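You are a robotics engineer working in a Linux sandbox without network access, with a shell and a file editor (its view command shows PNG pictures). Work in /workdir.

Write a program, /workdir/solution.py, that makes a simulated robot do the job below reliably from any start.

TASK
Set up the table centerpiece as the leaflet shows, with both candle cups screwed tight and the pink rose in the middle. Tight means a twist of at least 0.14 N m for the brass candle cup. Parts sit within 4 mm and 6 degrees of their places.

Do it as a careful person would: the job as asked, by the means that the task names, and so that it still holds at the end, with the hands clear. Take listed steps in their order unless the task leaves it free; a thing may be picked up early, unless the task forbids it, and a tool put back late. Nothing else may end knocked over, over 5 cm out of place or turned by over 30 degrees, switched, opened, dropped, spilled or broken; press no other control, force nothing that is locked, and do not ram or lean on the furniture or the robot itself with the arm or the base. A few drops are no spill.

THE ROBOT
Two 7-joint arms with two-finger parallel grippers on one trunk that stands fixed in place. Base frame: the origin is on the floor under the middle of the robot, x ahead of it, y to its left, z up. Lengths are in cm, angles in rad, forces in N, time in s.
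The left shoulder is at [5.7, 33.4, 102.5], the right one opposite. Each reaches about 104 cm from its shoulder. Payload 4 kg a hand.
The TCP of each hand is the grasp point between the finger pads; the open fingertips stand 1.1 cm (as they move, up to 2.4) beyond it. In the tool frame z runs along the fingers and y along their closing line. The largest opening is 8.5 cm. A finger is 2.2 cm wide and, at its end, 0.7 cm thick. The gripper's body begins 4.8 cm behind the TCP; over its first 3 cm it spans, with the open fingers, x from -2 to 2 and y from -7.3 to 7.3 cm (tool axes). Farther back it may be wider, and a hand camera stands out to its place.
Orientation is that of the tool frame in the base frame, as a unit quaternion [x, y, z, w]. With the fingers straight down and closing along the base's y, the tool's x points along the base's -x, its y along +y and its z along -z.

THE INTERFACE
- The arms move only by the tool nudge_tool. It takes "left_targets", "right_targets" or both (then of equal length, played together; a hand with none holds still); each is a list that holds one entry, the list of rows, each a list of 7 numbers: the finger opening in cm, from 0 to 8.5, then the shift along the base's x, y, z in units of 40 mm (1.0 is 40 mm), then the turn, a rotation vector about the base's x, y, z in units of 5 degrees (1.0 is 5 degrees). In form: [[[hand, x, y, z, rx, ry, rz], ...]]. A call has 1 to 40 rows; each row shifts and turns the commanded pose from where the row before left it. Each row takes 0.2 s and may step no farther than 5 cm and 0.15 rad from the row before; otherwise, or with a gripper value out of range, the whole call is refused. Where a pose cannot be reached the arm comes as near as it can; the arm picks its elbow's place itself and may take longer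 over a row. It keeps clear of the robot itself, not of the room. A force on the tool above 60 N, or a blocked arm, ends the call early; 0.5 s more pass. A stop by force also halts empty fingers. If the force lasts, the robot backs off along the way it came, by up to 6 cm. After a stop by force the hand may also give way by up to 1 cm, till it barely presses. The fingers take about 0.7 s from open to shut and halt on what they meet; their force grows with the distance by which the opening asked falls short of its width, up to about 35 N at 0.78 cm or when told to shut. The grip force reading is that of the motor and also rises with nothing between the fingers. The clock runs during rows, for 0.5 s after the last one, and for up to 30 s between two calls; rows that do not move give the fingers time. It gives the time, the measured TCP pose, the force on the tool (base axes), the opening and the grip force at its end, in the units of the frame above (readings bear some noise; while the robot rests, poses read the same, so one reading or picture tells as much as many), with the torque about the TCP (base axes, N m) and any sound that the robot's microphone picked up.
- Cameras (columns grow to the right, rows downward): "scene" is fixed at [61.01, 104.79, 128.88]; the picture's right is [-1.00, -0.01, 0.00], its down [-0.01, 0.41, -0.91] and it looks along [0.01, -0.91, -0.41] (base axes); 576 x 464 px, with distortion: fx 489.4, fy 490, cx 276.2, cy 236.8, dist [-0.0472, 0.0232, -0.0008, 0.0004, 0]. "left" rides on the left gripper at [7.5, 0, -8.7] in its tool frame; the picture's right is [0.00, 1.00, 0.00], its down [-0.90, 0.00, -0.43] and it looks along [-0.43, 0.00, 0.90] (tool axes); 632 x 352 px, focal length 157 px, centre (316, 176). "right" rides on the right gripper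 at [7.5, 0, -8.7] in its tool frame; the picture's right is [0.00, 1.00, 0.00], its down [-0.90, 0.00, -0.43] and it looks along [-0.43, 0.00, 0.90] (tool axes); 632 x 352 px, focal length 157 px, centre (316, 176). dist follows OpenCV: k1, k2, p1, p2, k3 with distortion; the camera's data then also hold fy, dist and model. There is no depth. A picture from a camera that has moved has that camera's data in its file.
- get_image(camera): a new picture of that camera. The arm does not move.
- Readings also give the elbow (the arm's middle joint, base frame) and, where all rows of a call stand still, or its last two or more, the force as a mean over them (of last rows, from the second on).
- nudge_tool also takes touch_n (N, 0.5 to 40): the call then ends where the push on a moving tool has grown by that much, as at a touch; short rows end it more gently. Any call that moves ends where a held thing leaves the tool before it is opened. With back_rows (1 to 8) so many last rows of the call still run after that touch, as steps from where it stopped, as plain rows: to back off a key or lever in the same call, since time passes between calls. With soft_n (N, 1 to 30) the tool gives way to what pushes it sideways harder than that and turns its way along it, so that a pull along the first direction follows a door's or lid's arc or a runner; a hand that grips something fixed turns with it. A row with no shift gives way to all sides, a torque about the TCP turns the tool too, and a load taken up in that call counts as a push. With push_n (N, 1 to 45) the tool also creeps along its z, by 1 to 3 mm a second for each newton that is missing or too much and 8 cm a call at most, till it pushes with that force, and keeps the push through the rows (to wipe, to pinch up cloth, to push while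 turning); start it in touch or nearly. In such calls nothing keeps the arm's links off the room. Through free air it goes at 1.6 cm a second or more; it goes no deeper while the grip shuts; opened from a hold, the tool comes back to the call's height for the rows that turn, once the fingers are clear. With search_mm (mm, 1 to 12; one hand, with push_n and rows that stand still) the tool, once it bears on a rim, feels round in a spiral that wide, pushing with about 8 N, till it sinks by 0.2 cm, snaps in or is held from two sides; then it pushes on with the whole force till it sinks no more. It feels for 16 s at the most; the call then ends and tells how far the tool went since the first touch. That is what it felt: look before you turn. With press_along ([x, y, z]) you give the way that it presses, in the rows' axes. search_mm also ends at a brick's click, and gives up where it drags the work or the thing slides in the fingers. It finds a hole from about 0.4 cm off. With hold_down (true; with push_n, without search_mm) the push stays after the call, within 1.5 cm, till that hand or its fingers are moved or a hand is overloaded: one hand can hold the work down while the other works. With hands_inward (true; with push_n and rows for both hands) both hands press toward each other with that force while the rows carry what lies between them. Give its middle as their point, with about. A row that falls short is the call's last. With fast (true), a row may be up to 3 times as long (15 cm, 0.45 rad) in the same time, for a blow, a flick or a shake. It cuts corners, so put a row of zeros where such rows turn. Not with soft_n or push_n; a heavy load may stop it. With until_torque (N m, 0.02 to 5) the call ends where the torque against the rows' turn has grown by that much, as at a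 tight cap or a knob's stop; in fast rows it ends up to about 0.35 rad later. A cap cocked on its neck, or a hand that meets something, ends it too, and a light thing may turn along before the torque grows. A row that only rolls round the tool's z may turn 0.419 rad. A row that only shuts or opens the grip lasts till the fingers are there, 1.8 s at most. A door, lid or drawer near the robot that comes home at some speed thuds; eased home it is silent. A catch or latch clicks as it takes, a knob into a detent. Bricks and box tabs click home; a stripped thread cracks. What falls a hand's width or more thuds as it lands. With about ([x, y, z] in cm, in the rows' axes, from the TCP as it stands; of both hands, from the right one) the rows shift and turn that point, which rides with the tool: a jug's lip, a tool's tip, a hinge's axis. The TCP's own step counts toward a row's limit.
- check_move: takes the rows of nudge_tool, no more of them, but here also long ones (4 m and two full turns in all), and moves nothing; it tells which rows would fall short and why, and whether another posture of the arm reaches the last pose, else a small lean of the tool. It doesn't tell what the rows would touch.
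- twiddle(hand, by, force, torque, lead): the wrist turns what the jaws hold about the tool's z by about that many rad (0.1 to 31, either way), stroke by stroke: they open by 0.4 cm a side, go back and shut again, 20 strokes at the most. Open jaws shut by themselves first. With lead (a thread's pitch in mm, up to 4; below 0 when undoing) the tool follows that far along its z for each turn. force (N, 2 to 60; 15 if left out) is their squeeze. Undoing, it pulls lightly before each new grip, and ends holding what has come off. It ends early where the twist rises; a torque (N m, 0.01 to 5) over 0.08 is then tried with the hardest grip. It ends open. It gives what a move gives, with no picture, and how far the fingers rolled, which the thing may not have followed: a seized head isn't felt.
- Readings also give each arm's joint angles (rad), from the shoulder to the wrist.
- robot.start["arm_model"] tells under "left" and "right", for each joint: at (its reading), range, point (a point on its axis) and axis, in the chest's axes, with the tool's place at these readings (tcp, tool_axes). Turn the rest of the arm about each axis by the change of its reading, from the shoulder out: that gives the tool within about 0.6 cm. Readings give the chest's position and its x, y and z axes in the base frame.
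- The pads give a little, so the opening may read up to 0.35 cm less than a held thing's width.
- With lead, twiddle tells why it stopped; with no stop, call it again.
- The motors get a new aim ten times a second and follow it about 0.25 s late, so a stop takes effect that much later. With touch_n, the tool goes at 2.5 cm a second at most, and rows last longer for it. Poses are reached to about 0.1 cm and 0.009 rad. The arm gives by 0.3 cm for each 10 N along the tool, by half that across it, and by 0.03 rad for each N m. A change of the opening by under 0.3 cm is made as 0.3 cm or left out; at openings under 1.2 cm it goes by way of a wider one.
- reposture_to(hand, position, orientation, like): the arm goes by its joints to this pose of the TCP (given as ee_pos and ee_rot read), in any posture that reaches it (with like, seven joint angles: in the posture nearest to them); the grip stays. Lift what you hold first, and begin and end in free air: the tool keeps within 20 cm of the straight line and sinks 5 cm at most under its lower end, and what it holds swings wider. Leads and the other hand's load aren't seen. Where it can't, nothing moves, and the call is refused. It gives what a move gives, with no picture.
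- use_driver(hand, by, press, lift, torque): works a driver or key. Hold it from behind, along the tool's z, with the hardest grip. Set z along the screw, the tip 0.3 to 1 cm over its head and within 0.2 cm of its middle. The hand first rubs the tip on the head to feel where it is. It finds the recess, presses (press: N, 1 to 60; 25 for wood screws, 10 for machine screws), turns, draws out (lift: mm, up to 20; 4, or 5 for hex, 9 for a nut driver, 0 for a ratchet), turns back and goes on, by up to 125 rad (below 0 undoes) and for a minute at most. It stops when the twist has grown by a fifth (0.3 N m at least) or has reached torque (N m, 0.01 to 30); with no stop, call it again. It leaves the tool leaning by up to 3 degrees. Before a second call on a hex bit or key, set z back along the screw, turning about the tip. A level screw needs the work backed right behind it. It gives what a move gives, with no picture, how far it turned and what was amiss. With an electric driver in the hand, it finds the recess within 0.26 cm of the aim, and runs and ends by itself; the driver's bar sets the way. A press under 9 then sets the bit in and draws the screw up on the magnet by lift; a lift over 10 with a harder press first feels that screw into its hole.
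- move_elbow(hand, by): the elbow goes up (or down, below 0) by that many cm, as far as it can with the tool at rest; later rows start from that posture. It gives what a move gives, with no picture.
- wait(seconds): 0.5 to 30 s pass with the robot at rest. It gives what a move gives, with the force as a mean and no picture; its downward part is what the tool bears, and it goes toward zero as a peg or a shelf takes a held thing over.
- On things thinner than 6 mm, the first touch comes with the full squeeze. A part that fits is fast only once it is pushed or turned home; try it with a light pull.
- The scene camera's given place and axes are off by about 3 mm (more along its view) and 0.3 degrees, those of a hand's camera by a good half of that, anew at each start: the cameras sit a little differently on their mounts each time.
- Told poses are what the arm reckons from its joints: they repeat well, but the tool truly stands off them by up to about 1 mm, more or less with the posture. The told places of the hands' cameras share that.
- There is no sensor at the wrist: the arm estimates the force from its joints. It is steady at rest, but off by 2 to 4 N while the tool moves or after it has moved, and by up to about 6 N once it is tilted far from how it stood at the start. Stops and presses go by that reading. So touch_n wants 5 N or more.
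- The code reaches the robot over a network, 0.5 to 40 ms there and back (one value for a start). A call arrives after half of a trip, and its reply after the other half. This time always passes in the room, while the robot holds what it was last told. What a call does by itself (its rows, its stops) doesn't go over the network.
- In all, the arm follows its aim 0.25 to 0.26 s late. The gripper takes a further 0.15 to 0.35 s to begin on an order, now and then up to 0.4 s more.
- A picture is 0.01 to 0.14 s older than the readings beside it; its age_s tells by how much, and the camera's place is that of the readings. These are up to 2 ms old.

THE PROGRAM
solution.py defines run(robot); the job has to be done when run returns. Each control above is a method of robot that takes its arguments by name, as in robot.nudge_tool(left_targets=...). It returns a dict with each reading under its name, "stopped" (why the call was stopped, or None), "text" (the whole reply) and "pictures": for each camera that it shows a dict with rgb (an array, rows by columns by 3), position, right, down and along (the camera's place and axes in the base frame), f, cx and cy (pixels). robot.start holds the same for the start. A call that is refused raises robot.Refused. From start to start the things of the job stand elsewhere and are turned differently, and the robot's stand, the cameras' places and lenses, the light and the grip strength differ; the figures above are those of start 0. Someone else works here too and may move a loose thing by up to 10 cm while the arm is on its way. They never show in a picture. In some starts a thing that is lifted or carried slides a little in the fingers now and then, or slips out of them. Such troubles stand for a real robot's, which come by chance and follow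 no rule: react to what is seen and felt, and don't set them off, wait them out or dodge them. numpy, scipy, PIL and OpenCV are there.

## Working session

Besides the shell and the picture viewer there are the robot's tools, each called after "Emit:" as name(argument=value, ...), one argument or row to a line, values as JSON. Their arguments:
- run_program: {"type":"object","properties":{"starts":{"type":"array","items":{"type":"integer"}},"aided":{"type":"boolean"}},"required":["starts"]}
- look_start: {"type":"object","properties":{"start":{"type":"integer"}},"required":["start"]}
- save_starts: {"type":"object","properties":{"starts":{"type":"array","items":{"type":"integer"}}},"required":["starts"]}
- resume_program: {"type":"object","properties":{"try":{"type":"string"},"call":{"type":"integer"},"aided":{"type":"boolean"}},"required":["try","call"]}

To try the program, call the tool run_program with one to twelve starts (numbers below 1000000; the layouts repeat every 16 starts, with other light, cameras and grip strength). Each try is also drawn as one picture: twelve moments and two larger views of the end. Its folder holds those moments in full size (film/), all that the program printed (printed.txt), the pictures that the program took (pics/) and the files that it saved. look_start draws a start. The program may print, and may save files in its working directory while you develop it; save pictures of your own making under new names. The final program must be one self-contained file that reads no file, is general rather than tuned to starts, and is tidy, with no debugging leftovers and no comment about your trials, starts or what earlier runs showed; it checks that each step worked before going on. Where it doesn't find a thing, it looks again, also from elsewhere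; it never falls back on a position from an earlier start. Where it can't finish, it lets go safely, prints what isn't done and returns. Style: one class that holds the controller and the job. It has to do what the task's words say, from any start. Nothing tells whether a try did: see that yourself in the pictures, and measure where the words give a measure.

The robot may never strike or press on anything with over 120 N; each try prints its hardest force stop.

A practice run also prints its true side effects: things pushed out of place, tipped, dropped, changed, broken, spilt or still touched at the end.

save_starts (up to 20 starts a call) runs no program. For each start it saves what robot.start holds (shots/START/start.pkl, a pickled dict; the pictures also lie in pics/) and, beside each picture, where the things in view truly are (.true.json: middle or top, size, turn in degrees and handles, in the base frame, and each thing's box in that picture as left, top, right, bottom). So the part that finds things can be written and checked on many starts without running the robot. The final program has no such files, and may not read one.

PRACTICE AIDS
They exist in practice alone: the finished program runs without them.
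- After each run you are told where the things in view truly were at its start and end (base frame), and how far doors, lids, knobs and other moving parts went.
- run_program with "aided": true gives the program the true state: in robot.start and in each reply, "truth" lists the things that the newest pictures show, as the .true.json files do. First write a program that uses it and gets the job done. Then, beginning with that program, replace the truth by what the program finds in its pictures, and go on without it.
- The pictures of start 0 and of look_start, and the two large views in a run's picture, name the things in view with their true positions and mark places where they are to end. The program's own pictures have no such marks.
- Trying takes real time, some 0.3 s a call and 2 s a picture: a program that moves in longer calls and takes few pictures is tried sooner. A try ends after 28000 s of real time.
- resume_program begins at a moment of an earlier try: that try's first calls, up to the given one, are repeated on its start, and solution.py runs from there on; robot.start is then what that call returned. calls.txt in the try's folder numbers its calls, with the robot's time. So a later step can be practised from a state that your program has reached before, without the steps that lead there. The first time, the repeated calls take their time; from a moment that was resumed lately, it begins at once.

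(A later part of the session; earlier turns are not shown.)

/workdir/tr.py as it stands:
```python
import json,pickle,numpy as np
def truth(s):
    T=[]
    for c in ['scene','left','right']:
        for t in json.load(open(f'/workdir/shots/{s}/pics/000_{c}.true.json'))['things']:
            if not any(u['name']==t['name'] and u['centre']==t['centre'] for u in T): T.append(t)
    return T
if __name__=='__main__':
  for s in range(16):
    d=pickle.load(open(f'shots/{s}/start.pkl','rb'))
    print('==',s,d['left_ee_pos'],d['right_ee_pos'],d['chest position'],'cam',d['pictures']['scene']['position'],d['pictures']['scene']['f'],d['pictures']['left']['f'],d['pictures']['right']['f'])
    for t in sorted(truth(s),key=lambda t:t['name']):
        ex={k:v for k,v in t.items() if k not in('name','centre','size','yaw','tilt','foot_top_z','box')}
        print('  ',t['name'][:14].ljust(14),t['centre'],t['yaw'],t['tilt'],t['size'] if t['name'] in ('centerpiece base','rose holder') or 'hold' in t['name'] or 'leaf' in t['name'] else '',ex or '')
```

```bash
cd /workdir; mkdir -p dev; cat > dev/kin.py <<'E'
import numpy as np,pickle
from scipy.spatial.transform import Rotation as Rot
d=pickle.load(open('/workdir/shots/0/start.pkl','rb'))
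for s in (0,3,9):
  d=pickle.load(open(f'/workdir/shots/{s}/start.pkl','rb'))
  for h in ('left','right'):
    m=d['arm_model'][h]
    P=np.array(m['point']);A=np.array(m['axis']);at=np.array(m['at'])
    # go to zero
    R=np.eye(3);t=np.zeros(3);out=[]
    for i in range(7):
        out.append((R@P[i]+t,R@A[i]))
        Ri=Rot.from_rotvec(A[i]/np.linalg.norm(A[i])*(-at[i])).as_matrix()
        t=t+R@(P[i]-Ri@P[i]);R=R@Ri
    print(s,h)
    for p,a in out: print(np.round(p,2),np.round(a,3))
    print(np.round(R@np.array(m['tcp'])+t,2),np.round(R@np.array(m['tool_axes']).T,3).tolist())
E
python3 dev/kin.py
```

```text
0 left
[  6.    33.   -12.84] [ 0.  0. -1.]
[ 6.   33.54  0.  ] [0. 1. 0.]
[ 6.   34.18 21.04] [-0. -0.  1.]
[ 5.99 33.54 42.08] [ 0.  1. -0.]
[ 5.99 32.91 62.92] [-0. -0.  1.]
[ 5.99 32.89 73.52] [ 0.  1. -0.]
[ 5.99 32.87 90.27] [-0.  0.  1.]
[  5.99  32.87 104.47] [[-1.0, -0.0, -0.0], [0.0, -1.0, 0.0], [-0.0, 0.0, 1.0]]
0 right
[  6.   -33.   -12.84] [0. 0. 1.]
[  6.   -33.53   0.  ] [0. 1. 0.]
[  6.   -34.18  21.03] [-0. -0. -1.]
[  6.   -33.53  42.08] [ 0.  1. -0.]
[  6.   -32.9   62.92] [ 0.  0. -1.]
[  6.01 -32.89  73.51] [0. 1. 0.]
[  6.01 -32.86  90.26] [ 0.  0. -1.]
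[  6.01 -32.86 104.46] [[-1.0, -0.0, -0.0], [0.0, -1.0, -0.0], [-0.0, -0.0, 1.0]]
3 left
[  6.    33.   -12.84] [ 0.  0. -1.]
[ 6.   33.53  0.  ] [-0.  1.  0.]
[ 6.   34.17 21.04] [-0.  0.  1.]
[ 5.99 33.53 42.08] [-0.  1.  0.]
[ 6.   32.89 62.93] [-0.  0.  1.]
[ 6.   32.88 73.52] [-0.  1. -0.]
[ 6.   32.86 90.27] [-0.  0.  1.]
[  6.    32.86 104.47] [[-1.0, -0.0, -0.0], [0.0, -1.0, 0.0], [-0.0, 0.0, 1.0]]
3 right
[  6.   -33.   -12.84] [0. 0. 1.]
[  6.   -33.54   0.  ] [0. 1. 0.]
[  6.   -34.17  21.03] [ 0. -0. -1.]
[  6.   -33.54  42.08] [ 0.  1. -0.]
[  5.99 -32.9   62.92] [ 0. -0. -1.]
[  5.99 -32.88  73.51] [ 0.  1. -0.]
[  5.99 -32.86  90.26] [ 0. -0. -1.]
[  5.99 -32.86 104.46] [[-1.0, -0.0, -0.0], [0.0, -1.0, 0.0], [-0.0, 0.0, 1.0]]
9 left
[  6.    33.   -12.84] [ 0.  0. -1.]
[ 6.   33.53  0.  ] [-0.  1.  0.]
[ 6.   34.18 21.04] [-0. -0.  1.]
[ 6.   33.53 42.08] [ 0.  1. -0.]
[ 6.01 32.9  62.92] [ 0. -0.  1.]
[ 6.01 32.88 73.52] [-0.  1. -0.]
[ 6.01 32.86 90.26] [-0. -0.  1.]
[  6.    32.86 104.47] [[-1.0, -0.0, -0.0], [0.0, -1.0, -0.0], [-0.0, -0.0, 1.0]]
9 right
[  6.   -33.   -12.84] [0. 0. 1.]
[  6.   -33.54   0.  ] [-0.  1.  0.]
[  6.   -34.17  21.04] [-0. -0. -1.]
[  6.   -33.54  42.07] [-0.  1. -0.]
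[  6.   -32.9   62.91] [-0. -0. -1.]
[  6.   -32.89  73.51] [-0.  1. -0.]
[  6.01 -32.86  90.25] [-0. -0. -1.]
[  6.01 -32.86 104.46] [[-1.0, 0.0, 0.0], [-0.0, -1.0, 0.0], [0.0, 0.0, 1.0]]
```

View /workdir/runs/002_start10/pics/000_scene.png

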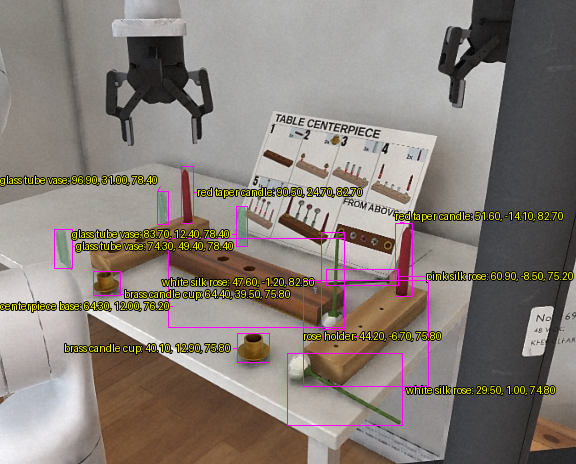

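```bash
cd /workdir; cat > dev/top.py <<'E'
import sys;sys.path.insert(0,'/workdir')
from tr import truth
import cv2,numpy as np
ims=[]
S=4
def P(x,y): return (int((70-y)*S),int((120-x)*S))
for s in range(16):
    im=np.full((125*S,115*S,3),255,np.uint8)
    for c in ((6,33),(6,-33)):
        cv2.circle(im,P(*c),73*S,(200,200,200),1);cv2.circle(im,P(*c),104*S,(200,200,200),1);cv2.circle(im,P(*c),5*S,(0,0,0),1)
    for t in truth(s):
        x,y,z=t['centre'];n=t['name'];a=np.radians(t['yaw'])
        if 'base' in n or 'holder' in n or 'leaf' in n:
            u=np.array([np.cos(a),np.sin(a)])*t['size'][0]/2;v=np.array([-np.sin(a),np.cos(a)])*t['size'][1]/2
            cv2.polylines(im,[np.array([P(*(np.array([x,y])+i*u+j*v)) for i,j in((1,1),(1,-1),(-1,-1),(-1,1))])],True,(40,60,120),2)
        elif 'cup' in n: cv2.circle(im,P(x,y),int(2.5*S),(0,160,200),2)
        elif 'tube' in n: cv2.circle(im,P(x,y),int(1.1*S),(120,200,0),2)
        elif 'candle' in n: cv2.circle(im,P(x,y),int(1.1*S),(0,0,220),-1)
        else:
            col=(200,100,255) if 'pink' in n else (120,120,120)
            cv2.circle(im,P(x,y),int(8.8*S*abs(np.sin(np.radians(t['tilt']))))+3,col,1)
    cv2.putText(im,str(s),(5,25),0,1,(0,0,0),2)
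    ims.append(im)
cv2.imwrite('/workdir/v/top.png',np.vstack([np.hstack(ims[i*4:i*4+4]) for i in range(4)]))
E
python3 dev/top.py
```

```text
(no output)
```

View /workdir/v/top.png

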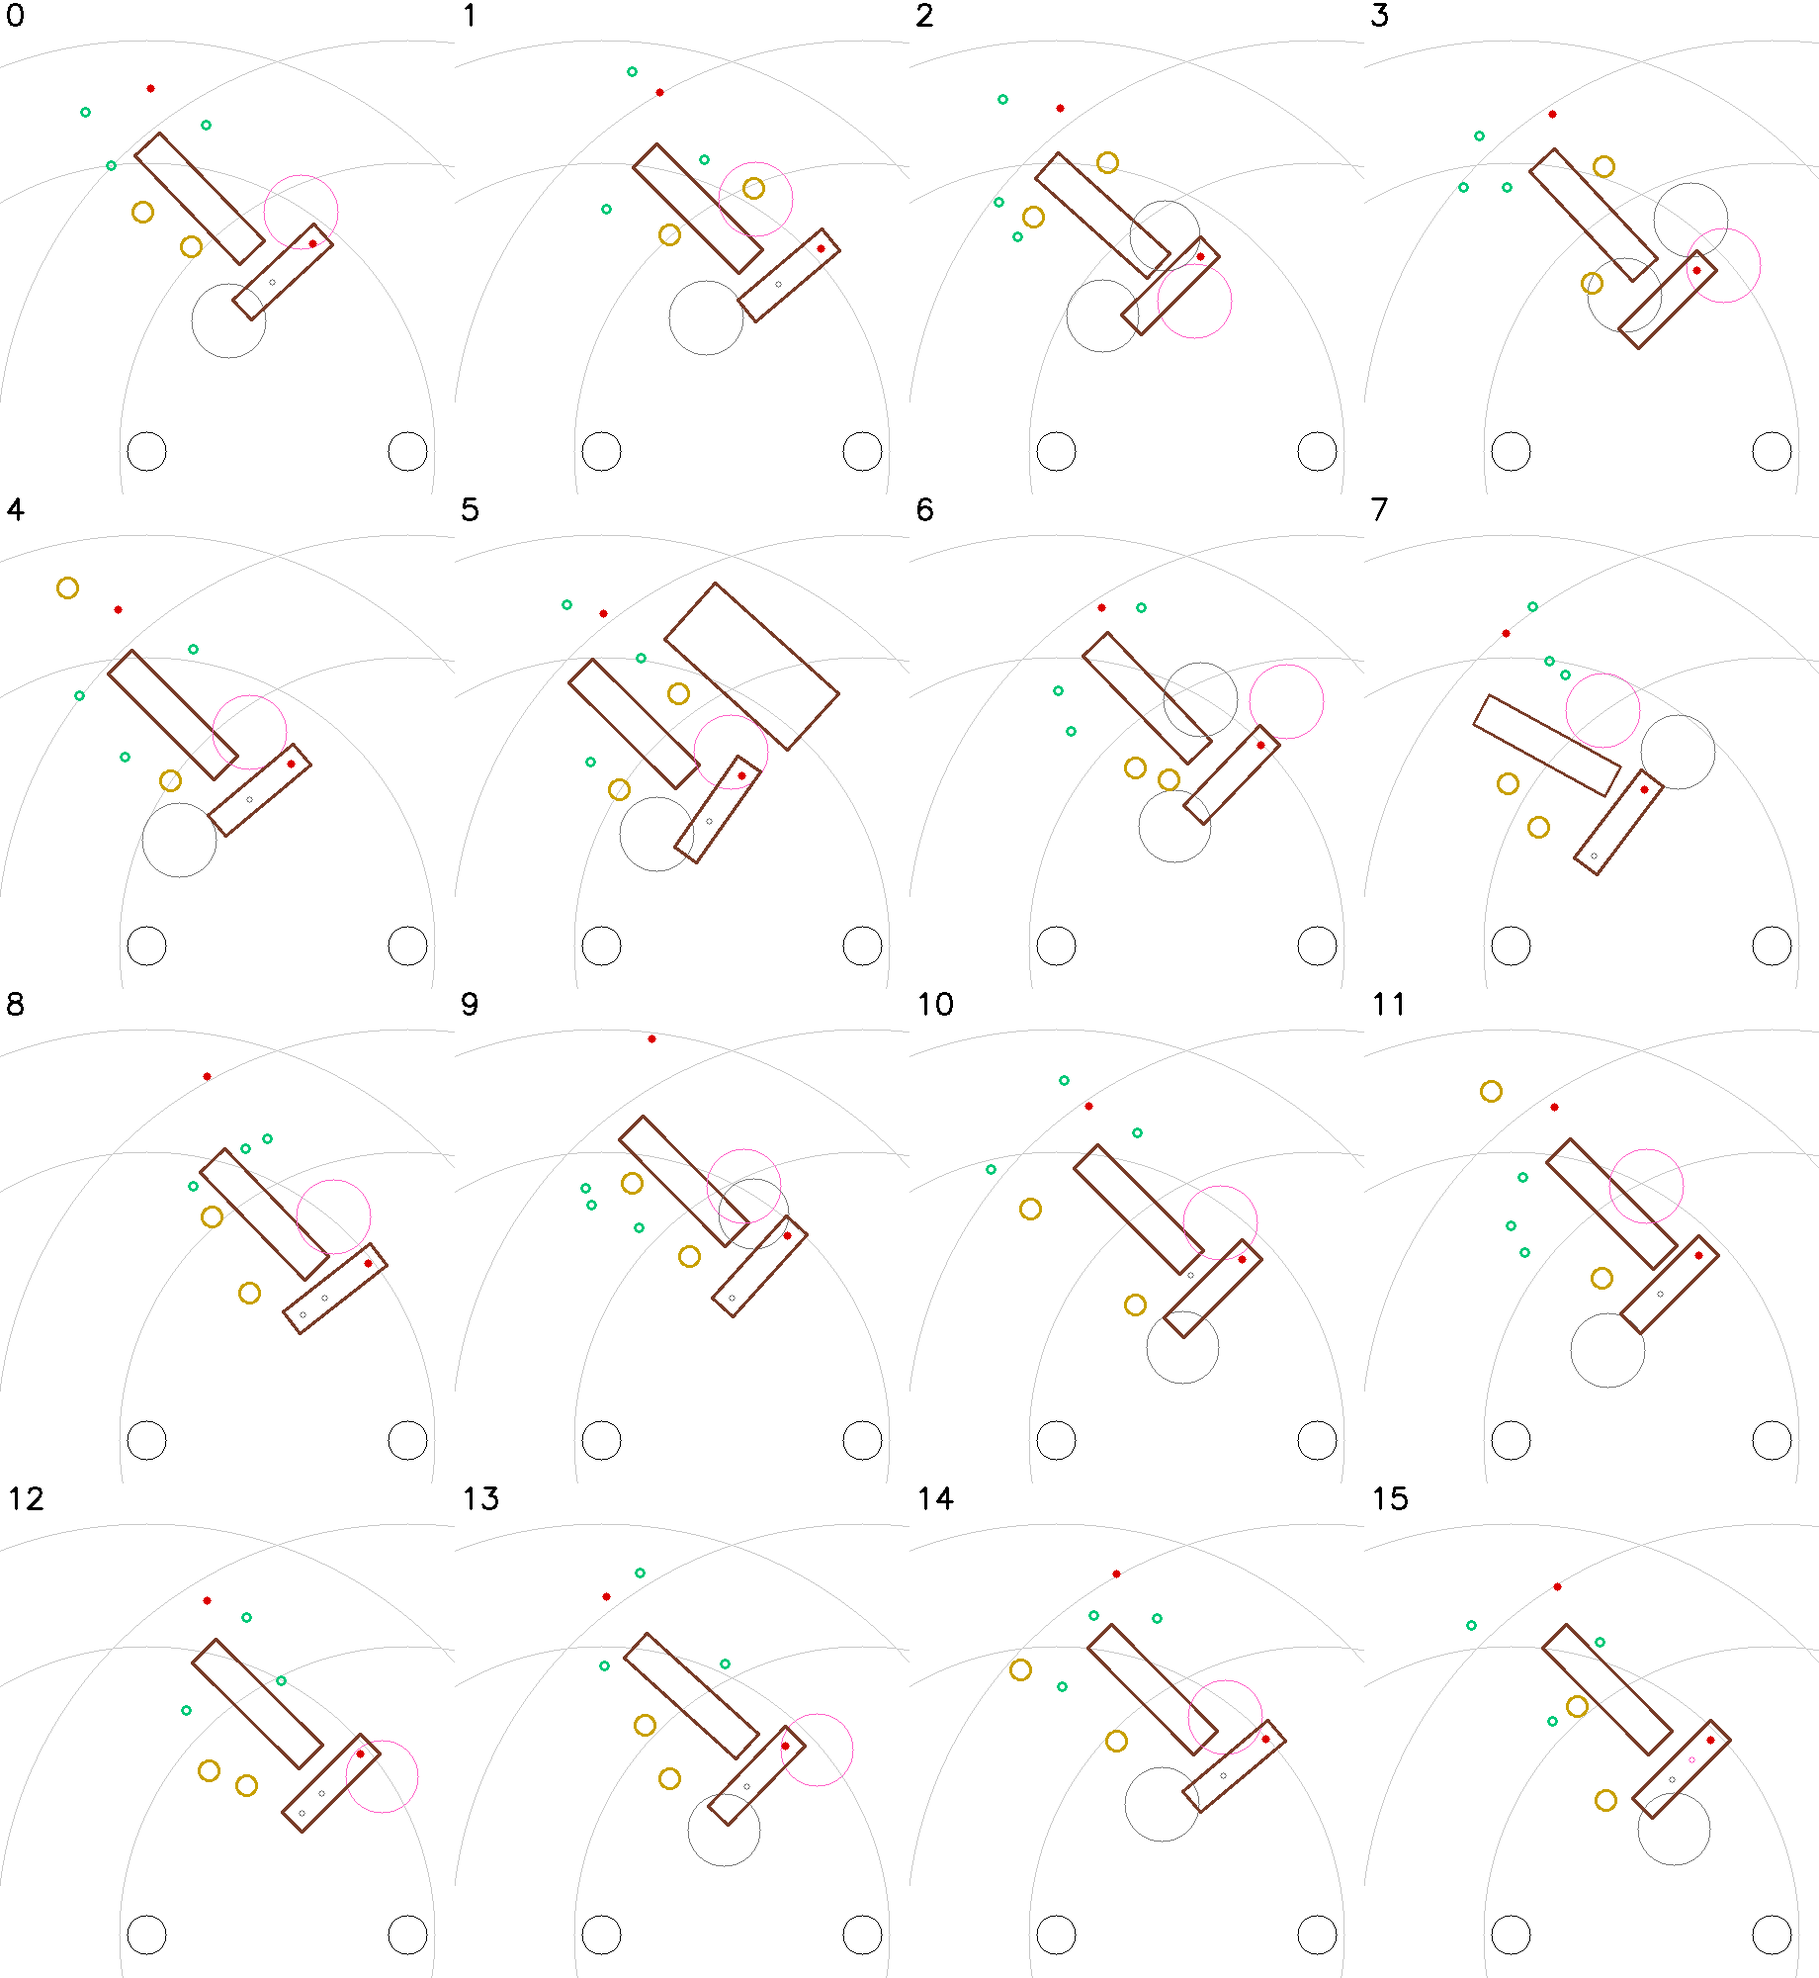

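```bash
cd /workdir; cat > dev/ex0.py <<'E'
import numpy as np, os, sys, time, pickle
from scipy.spatial.transform import Rotation as Rot
def tool(az, tilt, roll=0.0):
    """z leans from straight down by tilt toward azimuth az; roll 0: camera toward the robot (below when level)"""
    return (Rot.from_euler('z',az,degrees=True)*Rot.from_euler('y',180-tilt,degrees=True)*Rot.from_euler('z',roll,degrees=True))
class X:
    def __init__(s,robot):
        s.r=robot; s.o=robot.start
        s.p={h:np.array(s.o[h+'_ee_pos']) for h in('left','right')}
        s.R={h:Rot.from_quat(s.o[h+'_ee_rot']) for h in('left','right')}
        s.w={h:8.5 for h in('left','right')}
    def sync(s,h):
        s.p[h]=np.array(s.o[h+'_ee_pos']); s.R[h]=Rot.from_quat(s.o[h+'_ee_rot'])
    def rows(s,h,p,R,w,step,astep):
        d=np.array(p)-s.p[h]; rv=(R*s.R[h].inv()).as_rotvec()
        n=max(1,int(np.ceil(max(np.linalg.norm(d)/step,np.linalg.norm(rv)/astep))))
        return [[w,*(d/n/4),*(np.degrees(rv)/n/5)]]*n
    def go(s,h,p,R=None,w=None,step=3.0,astep=0.12,extra=0,**kw):
        R=s.R[h] if R is None else R
        w=s.w[h] if w is None else w
        rows=s.rows(h,p,R,w,step,astep)+[[w,0,0,0,0,0,0]]*extra
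        rows=[[float(v) for v in r] for r in rows]
        for i in range(0,len(rows),40):
            s.o=s.r.nudge_tool(**{h+'_targets':[rows[i:i+40]]},**kw)
            if s.o['stopped']: break
        s.p[h]=np.array(p,float);s.R[h]=R;s.w[h]=w
        s.show(h)
        if s.o['stopped']: s.sync(h)
        return s.o
    def show(s,h):
        o=s.o
        print(h,'t',o['time'],'pos',o[h+'_ee_pos'],'cmd',np.round(s.p[h],2),'rerr',np.round(np.degrees((Rot.from_quat(o[h+'_ee_rot'])*s.R[h].inv()).as_rotvec()),2),'F',o[h+'_ft_force'],'T',o[h+'_ft_torque'],'w',o[h+'_width'],o[h+'_grasp_force'],'q',o[h+'_joint angles'],'STOP' if o['stopped'] else '',o['stopped'] or '')
    def pic(s,c):
        o=s.r.get_image(camera=c); return o
E
cat dev/ex0.py > solution.py; cat >> solution.py <<'E'
def run(robot):
    print(os.getcwd(), os.path.exists('/workdir/dev'), sys.version)
    x=X(robot)
    t=time.time()
    o=x.go('left',[60,20,100],tool(0,0))
    print(time.time()-t,o['text'],list(o.keys()),list(o['pictures'].keys()))
    t=time.time();o=x.pic('left');print(time.time()-t,o['text'],list(o.keys()))
    x.go('left',[66,20,88],tool(-45,0),w=8.5);x.pic('left')
    x.go('left',[66,20,88],tool(-45,0),w=0,extra=5);x.pic('left')
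    x.go('left',[60,10,84],tool(-45,0),w=8.5);x.pic('left')
    x.go('left',[58,22,84],tool(-45,0));x.pic('left')
    x.go('left',[58,22,95],tool(-45,0))
    x.go('left',[66,34,95],tool(0,0))
    x.go('left',[66,34,81],tool(0,0));x.pic('left')
    x.go('left',[66,34,98],tool(0,0))
    x.go('left',[76,42,92],tool(0,0));x.pic('left')
    print(robot.check_move(left_targets=[[[8.5,5,0,0,0,0,0],[8.5,-5,0,0,0,0,0]]]))
    print(robot.check_move(left_targets=[[[8.5,-2,0,0,0,0,0]]]))
    x.go('left',[50,25,105],tool(0,0));x.pic('left')
    x.go('right',[50,-5,108],tool(90,80,180));x.pic('right');x.pic('scene')
E
```

```text
(no output)
```

Emit:
run_program(
  starts=[0],
  aided=true,
)

```text
start 0: the program ran to its end; ended at 26 s after 24 calls; force stops 0; side effects: none; picture: runs/003_start0/film.png
truly, at the start (base frame, cm): centerpiece base middle [69.8, 19.5, 76.2], turned -136.0 degrees; glass tube vase middle [78.2, 41.9, 78.4], turned -158.0 degrees; white silk rose middle [39.0, 12.1, 75.2], turned 118.0 degrees; glass tube vase middle [88.4, 17.8, 78.4], turned -162.0 degrees; pink silk rose middle [66.5, -6.1, 75.2], turned -159.0 degrees; glass tube vase middle [91.6, 48.4, 78.4], turned 101.0 degrees; white silk rose middle [48.7, 1.1, 83.4], turned -57.0 degrees; red taper candle middle [97.6, 31.8, 82.7], turned -135.0 degrees; red taper candle middle [58.4, -9.1, 82.7], turned -137.0 degrees; brass candle cup middle [66.5, 33.9, 75.8], turned 83.0 degrees; brass candle cup middle [57.6, 21.6, 75.8], turned -134.0 degrees; rose holder middle [51.2, -1.5, 75.8], turned -137.0 degrees
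truly, at the end (base frame, cm): centerpiece base middle [69.8, 19.5, 76.2], turned -136.0 degrees; glass tube vase middle [78.2, 41.9, 78.4], turned -158.0 degrees; white silk rose middle [39.0, 12.1, 75.2], turned 118.0 degrees; glass tube vase middle [88.4, 17.8, 78.4], turned -162.0 degrees; pink silk rose middle [66.5, -6.1, 75.2], turned -159.0 degrees; glass tube vase middle [91.6, 48.4, 78.4], turned 101.0 degrees; white silk rose middle [48.7, 1.1, 83.4], turned -57.0 degrees; red taper candle middle [97.6, 31.8, 82.7], turned -135.0 degrees; red taper candle middle [58.4, -9.1, 82.7], turned -137.0 degrees; brass candle cup middle [66.5, 33.9, 75.8], turned 83.0 degrees; brass candle cup middle [55.2, 31.3, 75.8], turned -135.0 degrees; rose holder middle [51.2, -1.5, 75.8], turned -137.0 degrees
6], 'yaw': -135.0, 'tilt': 0, 'foot_top_z': [74.0, 77.6]}, {'name': 'rose holder', 'centre': [51.2, -1.5, 75.8], 'size': [7.0, 28.0, 3.6], 'yaw': -137.0, 'tilt': 0, 'foot_top_z': [74.0, 77.6]}], 'pictures': {}}
{'stopped': None, 'text': 'every row is in reach', 'every row is in reach': '', 'truth': [{'name': 'centerpiece base', 'centre': [69.8, 19.5, 76.2], 'size': [38.0, 8.5, 4.5], 'yaw': -136.0, 'tilt': 0, 'foot_top_z': [74.0, 78.5]}, {'name': 'glass tube vase', 'centre': [78.2, 41.9, 78.4], 'size': [2.2, 2.2, 8.8], 'yaw': -158.0, 'tilt': 0, 'foot_top_z': [74.0, 82.8]}, {'name': 'white silk rose', 'centre': [39.0, 12.1, 75.2], 'size': [4.2, 4.2, 17.6], 'yaw': 118.0, 'tilt': 84, 'foot_top_z': [71.7, 78.7]}, {'name': 'glass tube vase', 'centre': [88.4, 17.8, 78.4], 'size': [2.2, 2.2, 8.8], 'yaw': -162.0, 'tilt': 0, 'foot_top_z': [74.0, 82.8]}, {'name': 'pink silk rose', 'centre': [66.5, -6.1, 75.2], 'size': [4.2, 4.2, 17.6], 'yaw': -159.0, 'tilt': 84, 'foot_top_z':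 [71.7, 78.7]}, {'name': 'glass tube vase', 'centre': [91.6, 48.4, 78.4], 'size': [2.2, 2.2, 8.8], 'yaw': 101.0, 'tilt': 0, 'foot_top_z': [74.0, 82.8]}, {'name': 'white silk rose', 'centre': [48.7, 1.1, 83.4], 'size': [4.2, 4.2, 17.6], 'yaw': -57.0, 'tilt': 1, 'foot_top_z': [74.6, 92.2]}, {'name': 'red taper candle', 'centre': [97.6, 31.8, 82.7], 'size': [2.1, 2.1, 15.0], 'yaw': -135.0, 'tilt': 0, 'foot_top_z': [75.2, 90.2]}, {'name': 'red taper candle', 'centre': [58.4, -9.1, 82.7], 'size': [2.1, 2.1, 15.0], 'yaw': -137.0, 'tilt': 0, 'foot_top_z': [75.2, 90.2]}, {'name': 'brass candle cup', 'centre': [66.5, 33.9, 75.8], 'size': [5.0, 5.0, 3.7], 'yaw': 83.0, 'tilt': 0, 'foot_top_z': [74.0, 77.7]}, {'name': 'brass candle cup', 'centre': [55.2, 31.3, 75.8], 'size': [5.0, 5.0, 3.7], 'yaw': -135.0, 'tilt': 0, 'foot_top_z': [74.0, 77.7]}, {'name': 'vase holder', 'centre': [90.2, 39.2, 75.8], 'size': [7.0, 28.0, 3.6], 'yaw': -135.0, 'tilt': 0, 'foot_top_z': [74.0, 77.6]}, {'name': 'rose holder', 'centre': [51.2, -1.5, 75.8], 'size': [7.0, 28.0, 3.6], 'yaw': -137.0, 'tilt': 0, 'foot_top_z': [74.0, 77.6]}], 'pictures': {}}
left t 22.1 pos [49.08, 24.45, 105.6] cmd [ 50.  25. 105.] rerr [-0.11 -0.46  1.03] F [1.6, -0.3, 0.7] T [-0.06, 0.21, 0.04] w 8.51 0.1 q [-0.546, 0.867, -1.698, 1.428, 0.887, 1.754, 2.129]  
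right t 26.0 pos [50.03, -5.01, 107.97] cmd [ 50.  -5. 108.] rerr [-0.1   0.02  0.23] F [-3.7, -3.2, 3.2] T [-0.07, -0.41, -0.37] w 8.51 0.0 q [-0.466, 0.696, -0.62, 1.819, -1.203, 1.14, 2.337]
```

```bash
cd /workdir/runs/003_start0; ls -R . | head -80; cut -c1-400 printed.txt; cat calls.txt | cut -c1-200
```

```text
.:
calls.txt
film
film.png
pics
printed.txt
solution.py

./film:
00_0s.png
01_7s.png
02_7s.png
03_13s.png
04_13s.png
05_19s.png
06_19s.png
07_26s.png
08_26s.png
09_26s.png
10_26s.png
11_26s.png

./pics:
000_left.json
000_left.png
000_right.json
000_right.png
000_scene.json
000_scene.png
002_left.json
002_left.png
004_left.json
004_left.png
007_left.json
007_left.png
009_left.json
009_left.png
011_left.json
011_left.png
016_left.json
016_left.png
020_left.json
020_left.png
024_left.json
024_left.png
027_right.json
027_right.png
028_scene.json
028_scene.png
/workdir/runs/003_start0 True 3.13.15 (main, Aug  5 2026, 12:25:43) [GCC 15.3.0]
left t 1.9 pos [60.02, 20.05, 100.05] cmd [ 60.  20. 100.] rerr [ 0.11  0.   -0.11] F [-1.7, -0.7, 2.1] T [0.01, -0.28, -0.03] w 8.51 0.1 q [-0.211, 0.836, -1.066, 1.101, 0.709, 1.555, 2.457]  
0.8853616714477539 time: 1.9
left_ee_pos: [60.02, 20.05, 100.05]
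left_ee_rot: [0.001, 1.0, 0.001, 0.0]
left_ft_force: [-1.7, -0.7, 2.1]
left_ft_torque: [0.01, -0.28, -0.03]
left_width: 8.51
left_grasp_force: 0.1
left_joint angles: [-0.211, 0.836, -1.066, 1.101, 0.709, 1.555, 2.457]
left_elbow: [36.0, 40.3, 131.1]
right_ee_pos: [44.27, -12.48, 109.74]
right_ee_rot: [0.0, 1.0, 0.0, 0.001]
right_ft_force: [1.2, -2.0, 0.3]
right_ft_torque: [0.32, 0.16, 0.14]
right_width: 8.51
right_grasp_force: 0.0
right_joint angles: [0.122, 0.337, -0.541, 1.335, 0.173, 1.513, 2.492]
right_elbow: [19.6, -31.99, 142.3]
left joints allow a turn about the tool's z of: [0.698, -6.109]
chest position: [0.01, 0.01, 102.48]
chest axes: [[1.0, -0.0001, 0.0], [0.0001, 1.0, 0.0], [0.0, 0.0, 1.0]] ['stopped', 'text', 'time', 'left_ee_pos', 'left_ee_rot', 'left_ft_force', 'left_ft_torque', 'left_width', 'left_grasp_force', 'left_joint angles', 'left_elbow', 'right_ee_pos', 'right_ee_rot', 'right_ft_force', 'right_ft_torque', 'right_width', 'right_grasp_force', 'right_joint angles', 'right_elbow', "left joints allow a turn
0.3509998321533203 taken ['stopped', 'text', 'taken', 'truth', 'pictures']
left t 4.2 pos [65.94, 19.95, 88.32] cmd [66. 20. 88.] rerr [-0.32  0.13  0.84] F [0.3, 0.3, 1.4] T [-0.13, -0.03, 0.17] w 8.51 0.1 q [-0.213, 1.382, -1.747, 1.035, 1.491, 1.815, 3.063]  
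left t 7.1 pos [65.92, 19.98, 88.28] cmd [66. 20. 88.] rerr [-0.17  0.19  0.84] F [0.6, 0.5, 0.7] T [-0.17, -0.04, 0.16] w 0.0 27.7 q [-0.213, 1.381, -1.744, 1.037, 1.489, 1.813, 3.063]  
left t 8.7 pos [59.9, 10.04, 84.3] cmd [60. 10. 84.] rerr [-0.04 -0.11  0.95] F [1.0, 0.6, 0.9] T [-0.32, 0.19, 0.0] w 8.51 0.1 q [-0.094, 1.433, -1.717, 1.223, 1.491, 1.754, 2.763]  
left t 10.2 pos [57.82, 22.04, 84.31] cmd [58. 22. 84.] rerr [-0.26 -0.02  0.95] F [1.8, -1.2, 0.3] T [0.09, 0.21, 0.04] w 8.51 0.1 q [-0.384, 1.433, -1.744, 1.466, 1.447, 1.749, 2.806]  
left t 11.5 pos [57.86, 21.99, 95.37] cmd [58. 22. 95.] rerr [-0.21  0.09  0.95] F [-1.2, -1.5, 1.3] T [0.14, -0.22, 0.0] w 8.51 0.1 q [-0.36, 1.216, -1.754, 1.307, 1.262, 1.827, 2.889]  
left t 13.4 pos [65.86, 34.07, 95.25] cmd [66. 34. 95.] rerr [-0.23  0.34  0.69] F [0.7, -1.6, 1.3] T [0.05, -0.1, -0.06] w 8.51 0.0 q [-0.449, 1.192, -1.592, 0.983, 1.255, 1.796, 2.555]  
left t 15.1 pos [65.86, 34.03, 81.22] cmd [66. 34. 81.] rerr [-0.11  0.23  0.57] F [1.4, -0.4, 0.6] T [-0.07, 0.2, 0.2] w 8.51 0.0 q [-0.503, 1.381, -1.508, 1.183, 1.367, 1.587, 2.456]  
left t 16.8 pos [65.86, 34.02, 98.24] cmd [66. 34. 98.] rerr [-0.23  0.23  0.57] F [0.3, -1.1, 0.3] T [-0.01, -0.06, 0.0] w 8.51 0.0 q [-0.426, 1.152, -1.599, 0.918, 1.243, 1.843, 2.587]  
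left t 19.1 pos [75.11, 41.49, 92.55] cmd [76. 42. 92.] rerr [-0.11 -0.34  1.03] F [1.5, -1.4, 1.2] T [0.06, 0.13, -0.01] w 8.51 0.1 q [-0.234, 1.321, -1.791, 0.3, 1.705, 1.869, 3.051]  
{'stopped': None, 'text': 'left hand would fall short: row 1, 2 (row 1: joint 7 at its end (1 is at the shoulder); short by 19.9 cm and 0.0 rad; another posture of the arm reaches the last pose)', 'left hand would fall short': 'row 1, 2 (row 1: joint 7 at its end (1 is at the shoulder); short by 19.9 cm and 0.0 rad; another posture of the arm reaches the last pose)', 'truth': [{'name': 'centerpiec
{'stopped': None, 'text': 'every row is in reach', 'every row is in reach': '', 'truth': [{'name': 'centerpiece base', 'centre': [69.8, 19.5, 76.2], 'size': [38.0, 8.5, 4.5], 'yaw': -136.0, 'tilt': 0, 'foot_top_z': [74.0, 78.5]}, {'name': 'glass tube vase', 'centre': [78.2, 41.9, 78.4], 'size': [2.2, 2.2, 8.8], 'yaw': -158.0, 'tilt': 0, 'foot_top_z': [74.0, 82.8]}, {'name': 'white silk rose', 'cen
left t 22.1 pos [49.08, 24.45, 105.6] cmd [ 50.  25. 105.] rerr [-0.11 -0.46  1.03] F [1.6, -0.3, 0.7] T [-0.06, 0.21, 0.04] w 8.51 0.1 q [-0.546, 0.867, -1.698, 1.428, 0.887, 1.754, 2.129]  
right t 26.0 pos [50.03, -5.01, 107.97] cmd [ 50.  -5. 108.] rerr [-0.1   0.02  0.23] F [-3.7, -3.2, 3.2] T [-0.07, -0.41, -0.37] w 8.51 0.0 q [-0.466, 0.696, -0.62, 1.819, -1.203, 1.14, 2.337]  
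1 1.9 s nudge_tool
2 1.9 s get_image
3 4.2 s nudge_tool
4 4.2 s get_image
5 7.1 s nudge_tool
6 7.2 s get_image
7 8.7 s nudge_tool
8 8.7 s get_image
9 10.2 s nudge_tool
10 10.2 s get_image
11 11.5 s nudge_tool
12 13.4 s nudge_tool
13 15.1 s nudge_tool
14 15.1 s get_image
15 16.8 s nudge_tool
16 19.1 s nudge_tool
17 19.1 s get_image
18 19.1 s check_move
19 19.1 s check_move
20 22.1 s nudge_tool
21 22.1 s get_image
22 26.0 s nudge_tool
23 26.0 s get_image
24 26.0 s get_image
```

View /workdir/runs/003_start0/film.png

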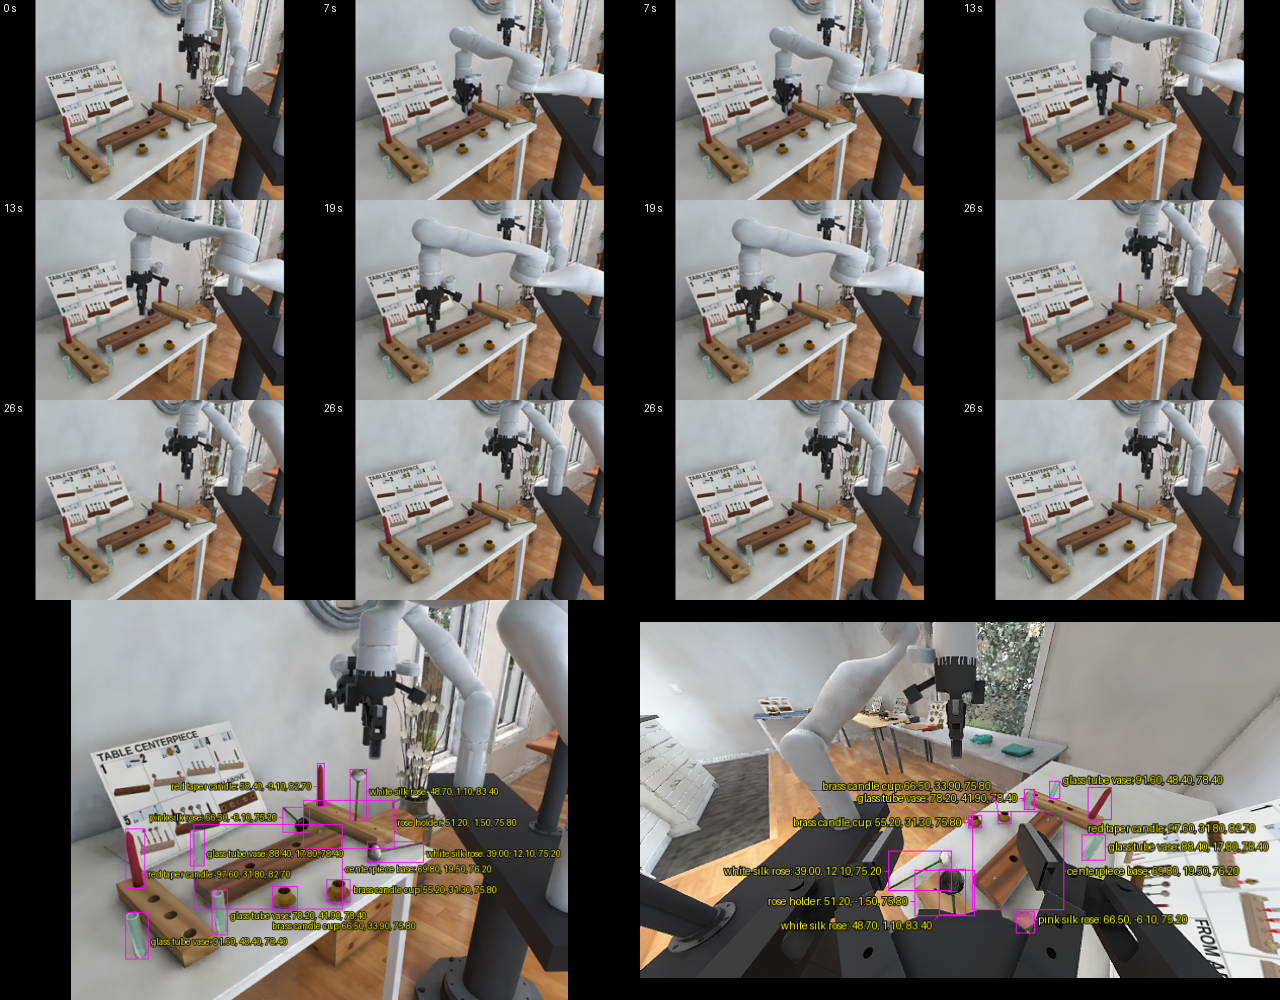

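```bash
cd /workdir; cat > dev/mont.py <<'E'
import sys,cv2,numpy as np
# mont.py out scale cols files...
out,sc,cols=sys.argv[1],float(sys.argv[2]),int(sys.argv[3])
ims=[]
for f in sys.argv[4:]:
    crop=None
    if ':' in f: f,c=f.split(':');crop=[int(v) for v in c.split(',')]
    i=cv2.imread(f)
    if crop: i=i[crop[1]:crop[3],crop[0]:crop[2]]
    i=cv2.resize(i,None,fx=sc,fy=sc,interpolation=cv2.INTER_CUBIC if sc>=1 else cv2.INTER_AREA)
    cv2.putText(i,f.split('/')[-1][:-4],(3,14),0,0.5,(255,0,255),1)
    ims.append(i)
H=max(i.shape[0] for i in ims);W=max(i.shape[1] for i in ims)
ims=[cv2.copyMakeBorder(i,0,H-i.shape[0],0,W-i.shape[1],0) for i in ims]
while len(ims)%cols: ims.append(np.zeros_like(ims[0]))
cv2.imwrite(out,np.vstack([np.hstack(ims[i:i+cols]) for i in range(0,len(ims),cols)]))
E
cd runs/003_start0/pics; python3 /workdir/dev/mont.py /workdir/v/a.png 1.5 2 002_left.png 004_left.png 007_left.png 009_left.png 011_left.png 016_left.png 020_left.png 027_right.png
```

```text
(no output)
```

View /workdir/v/a.png

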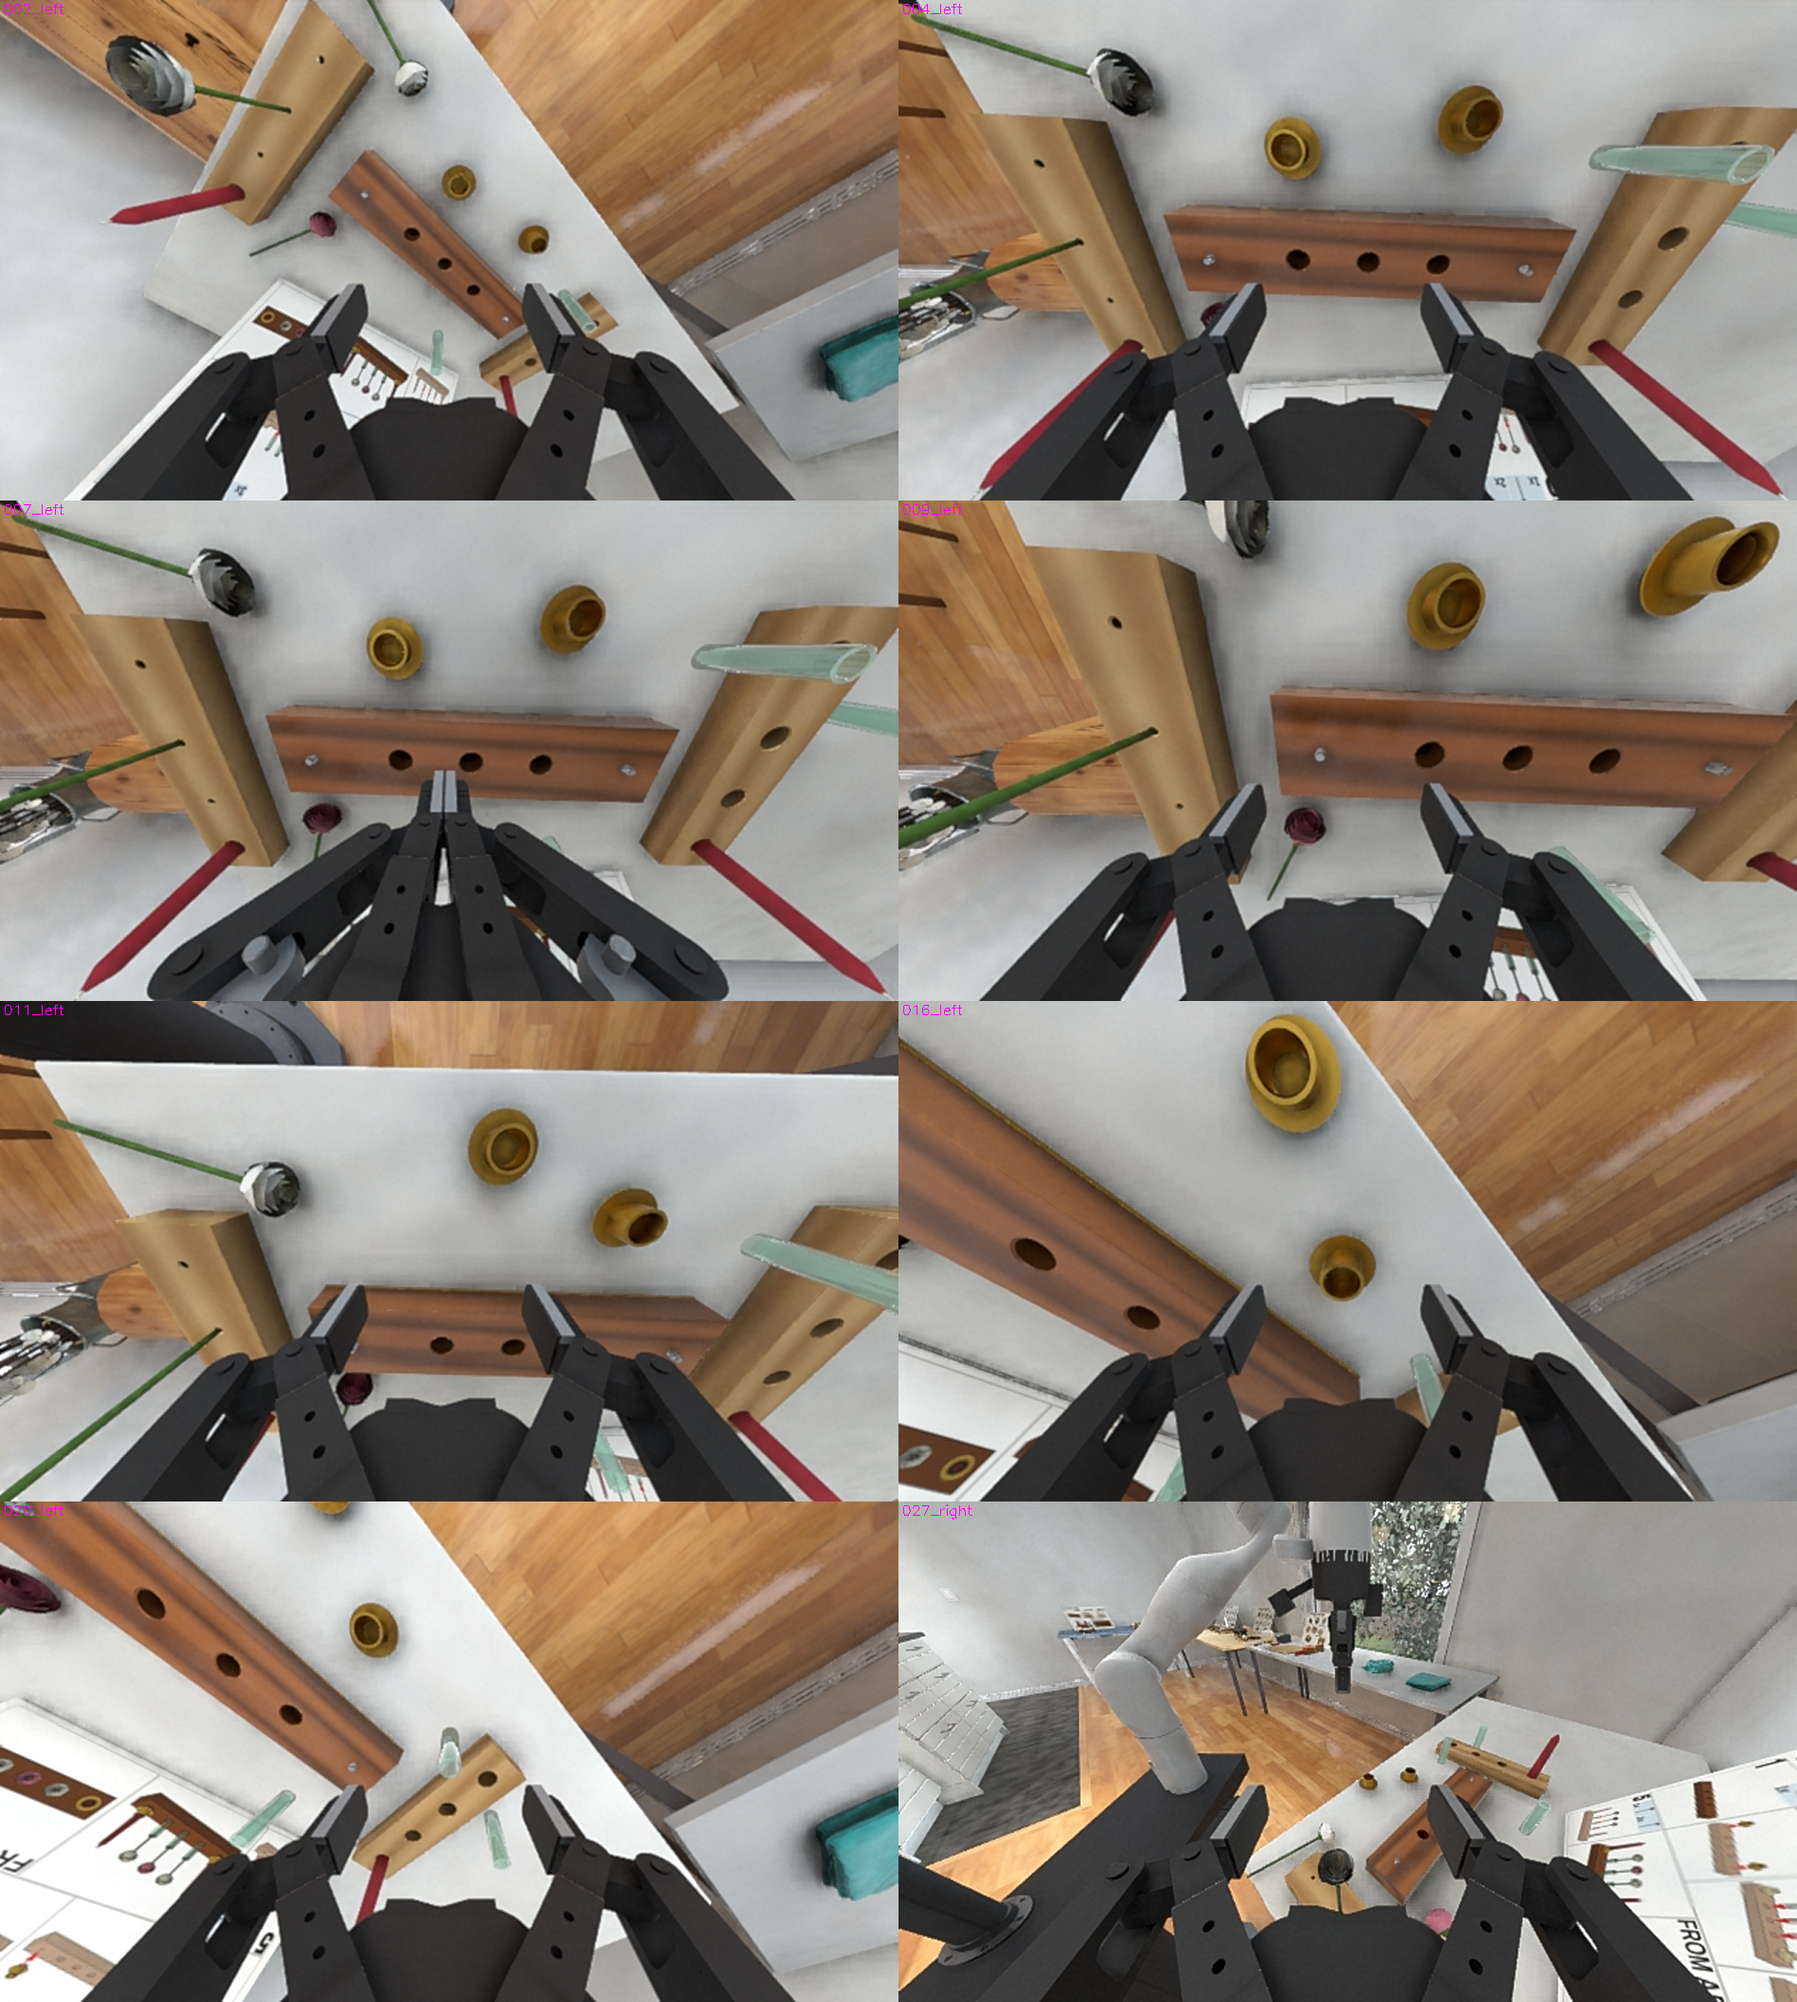

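```bash
cd /workdir; cat > dev/cam.py <<'E'
import json,cv2,numpy as np
def load(path):
    d=json.load(open(path[:-4]+'.json')); d={k:(np.array(v) if isinstance(v,list) else v) for k,v in d.items()}
    d['rgb']=cv2.imread(path)[:,:,::-1].copy(); return d
def proj(c,P):
    D=np.asarray(P,float)-c['position']; z=D@c['along']; x=D@c['right']/z;y=D@c['down']/z
    if 'dist' in c:
        k1,k2,p1,p2,k3=c['dist'];r=x*x+y*y;g=1+k1*r+k2*r*r+k3*r**3
        x,y=x*g+2*p1*x*y+p2*(r+2*x*x),y*g+p1*(r+2*y*y)+2*p2*x*y
    return np.stack([c['cx']+c['f']*x,c['cy']+c.get('fy',c['f'])*y],-1)
def rect(c,o,u,v,ur,vr,res):
    U,V=np.meshgrid(np.arange(ur[0],ur[1],res),np.arange(vr[0],vr[1],res))
    p=proj(c,np.array(o)+U[...,None]*np.array(u)+V[...,None]*np.array(v)).astype(np.float32)-0.5
    return cv2.remap(c['rgb'],p[...,0],p[...,1],cv2.INTER_CUBIC)
def grid(im,ur,vr,res,step=1):
    im=im.copy()
    for a in np.arange(np.ceil(ur[0]),ur[1],step):
        x=int(round((a-ur[0])/res)); cv2.line(im,(x,0),(x,12),(255,0,255),1);cv2.putText(im,'%g'%a,(x+2,24),0,0.4,(255,0,255),1)
        for b in np.arange(np.ceil(vr[0]),vr[1],step): cv2.circle(im,(x,int(round((b-vr[0])/res))),1,(0,255,255),-1)
    for b in np.arange(np.ceil(vr[0]),vr[1],step): cv2.putText(im,'%g'%b,(2,int(round((b-vr[0])/res))),0,0.4,(255,0,255),1)
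    return im
E
python3 -c "
import sys;sys.path.insert(0,'dev')
from cam import *
a=np.radians(44);u=[np.cos(a),np.sin(a),0];v=[np.sin(a),-np.cos(a),0]
o=[]
for n in ['004','009','020']:
    c=load(f'runs/003_start0/pics/{n}_left.png')
    o.append(grid(rect(c,[69.8,19.5,78.5],u,v,(-21,21),(-6,6),0.025),(-21,21),(-6,6),0.025))
cv2.imwrite('v/a.png',np.vstack(o)[:,:,::-1])
"
```

```text
(no output)
```

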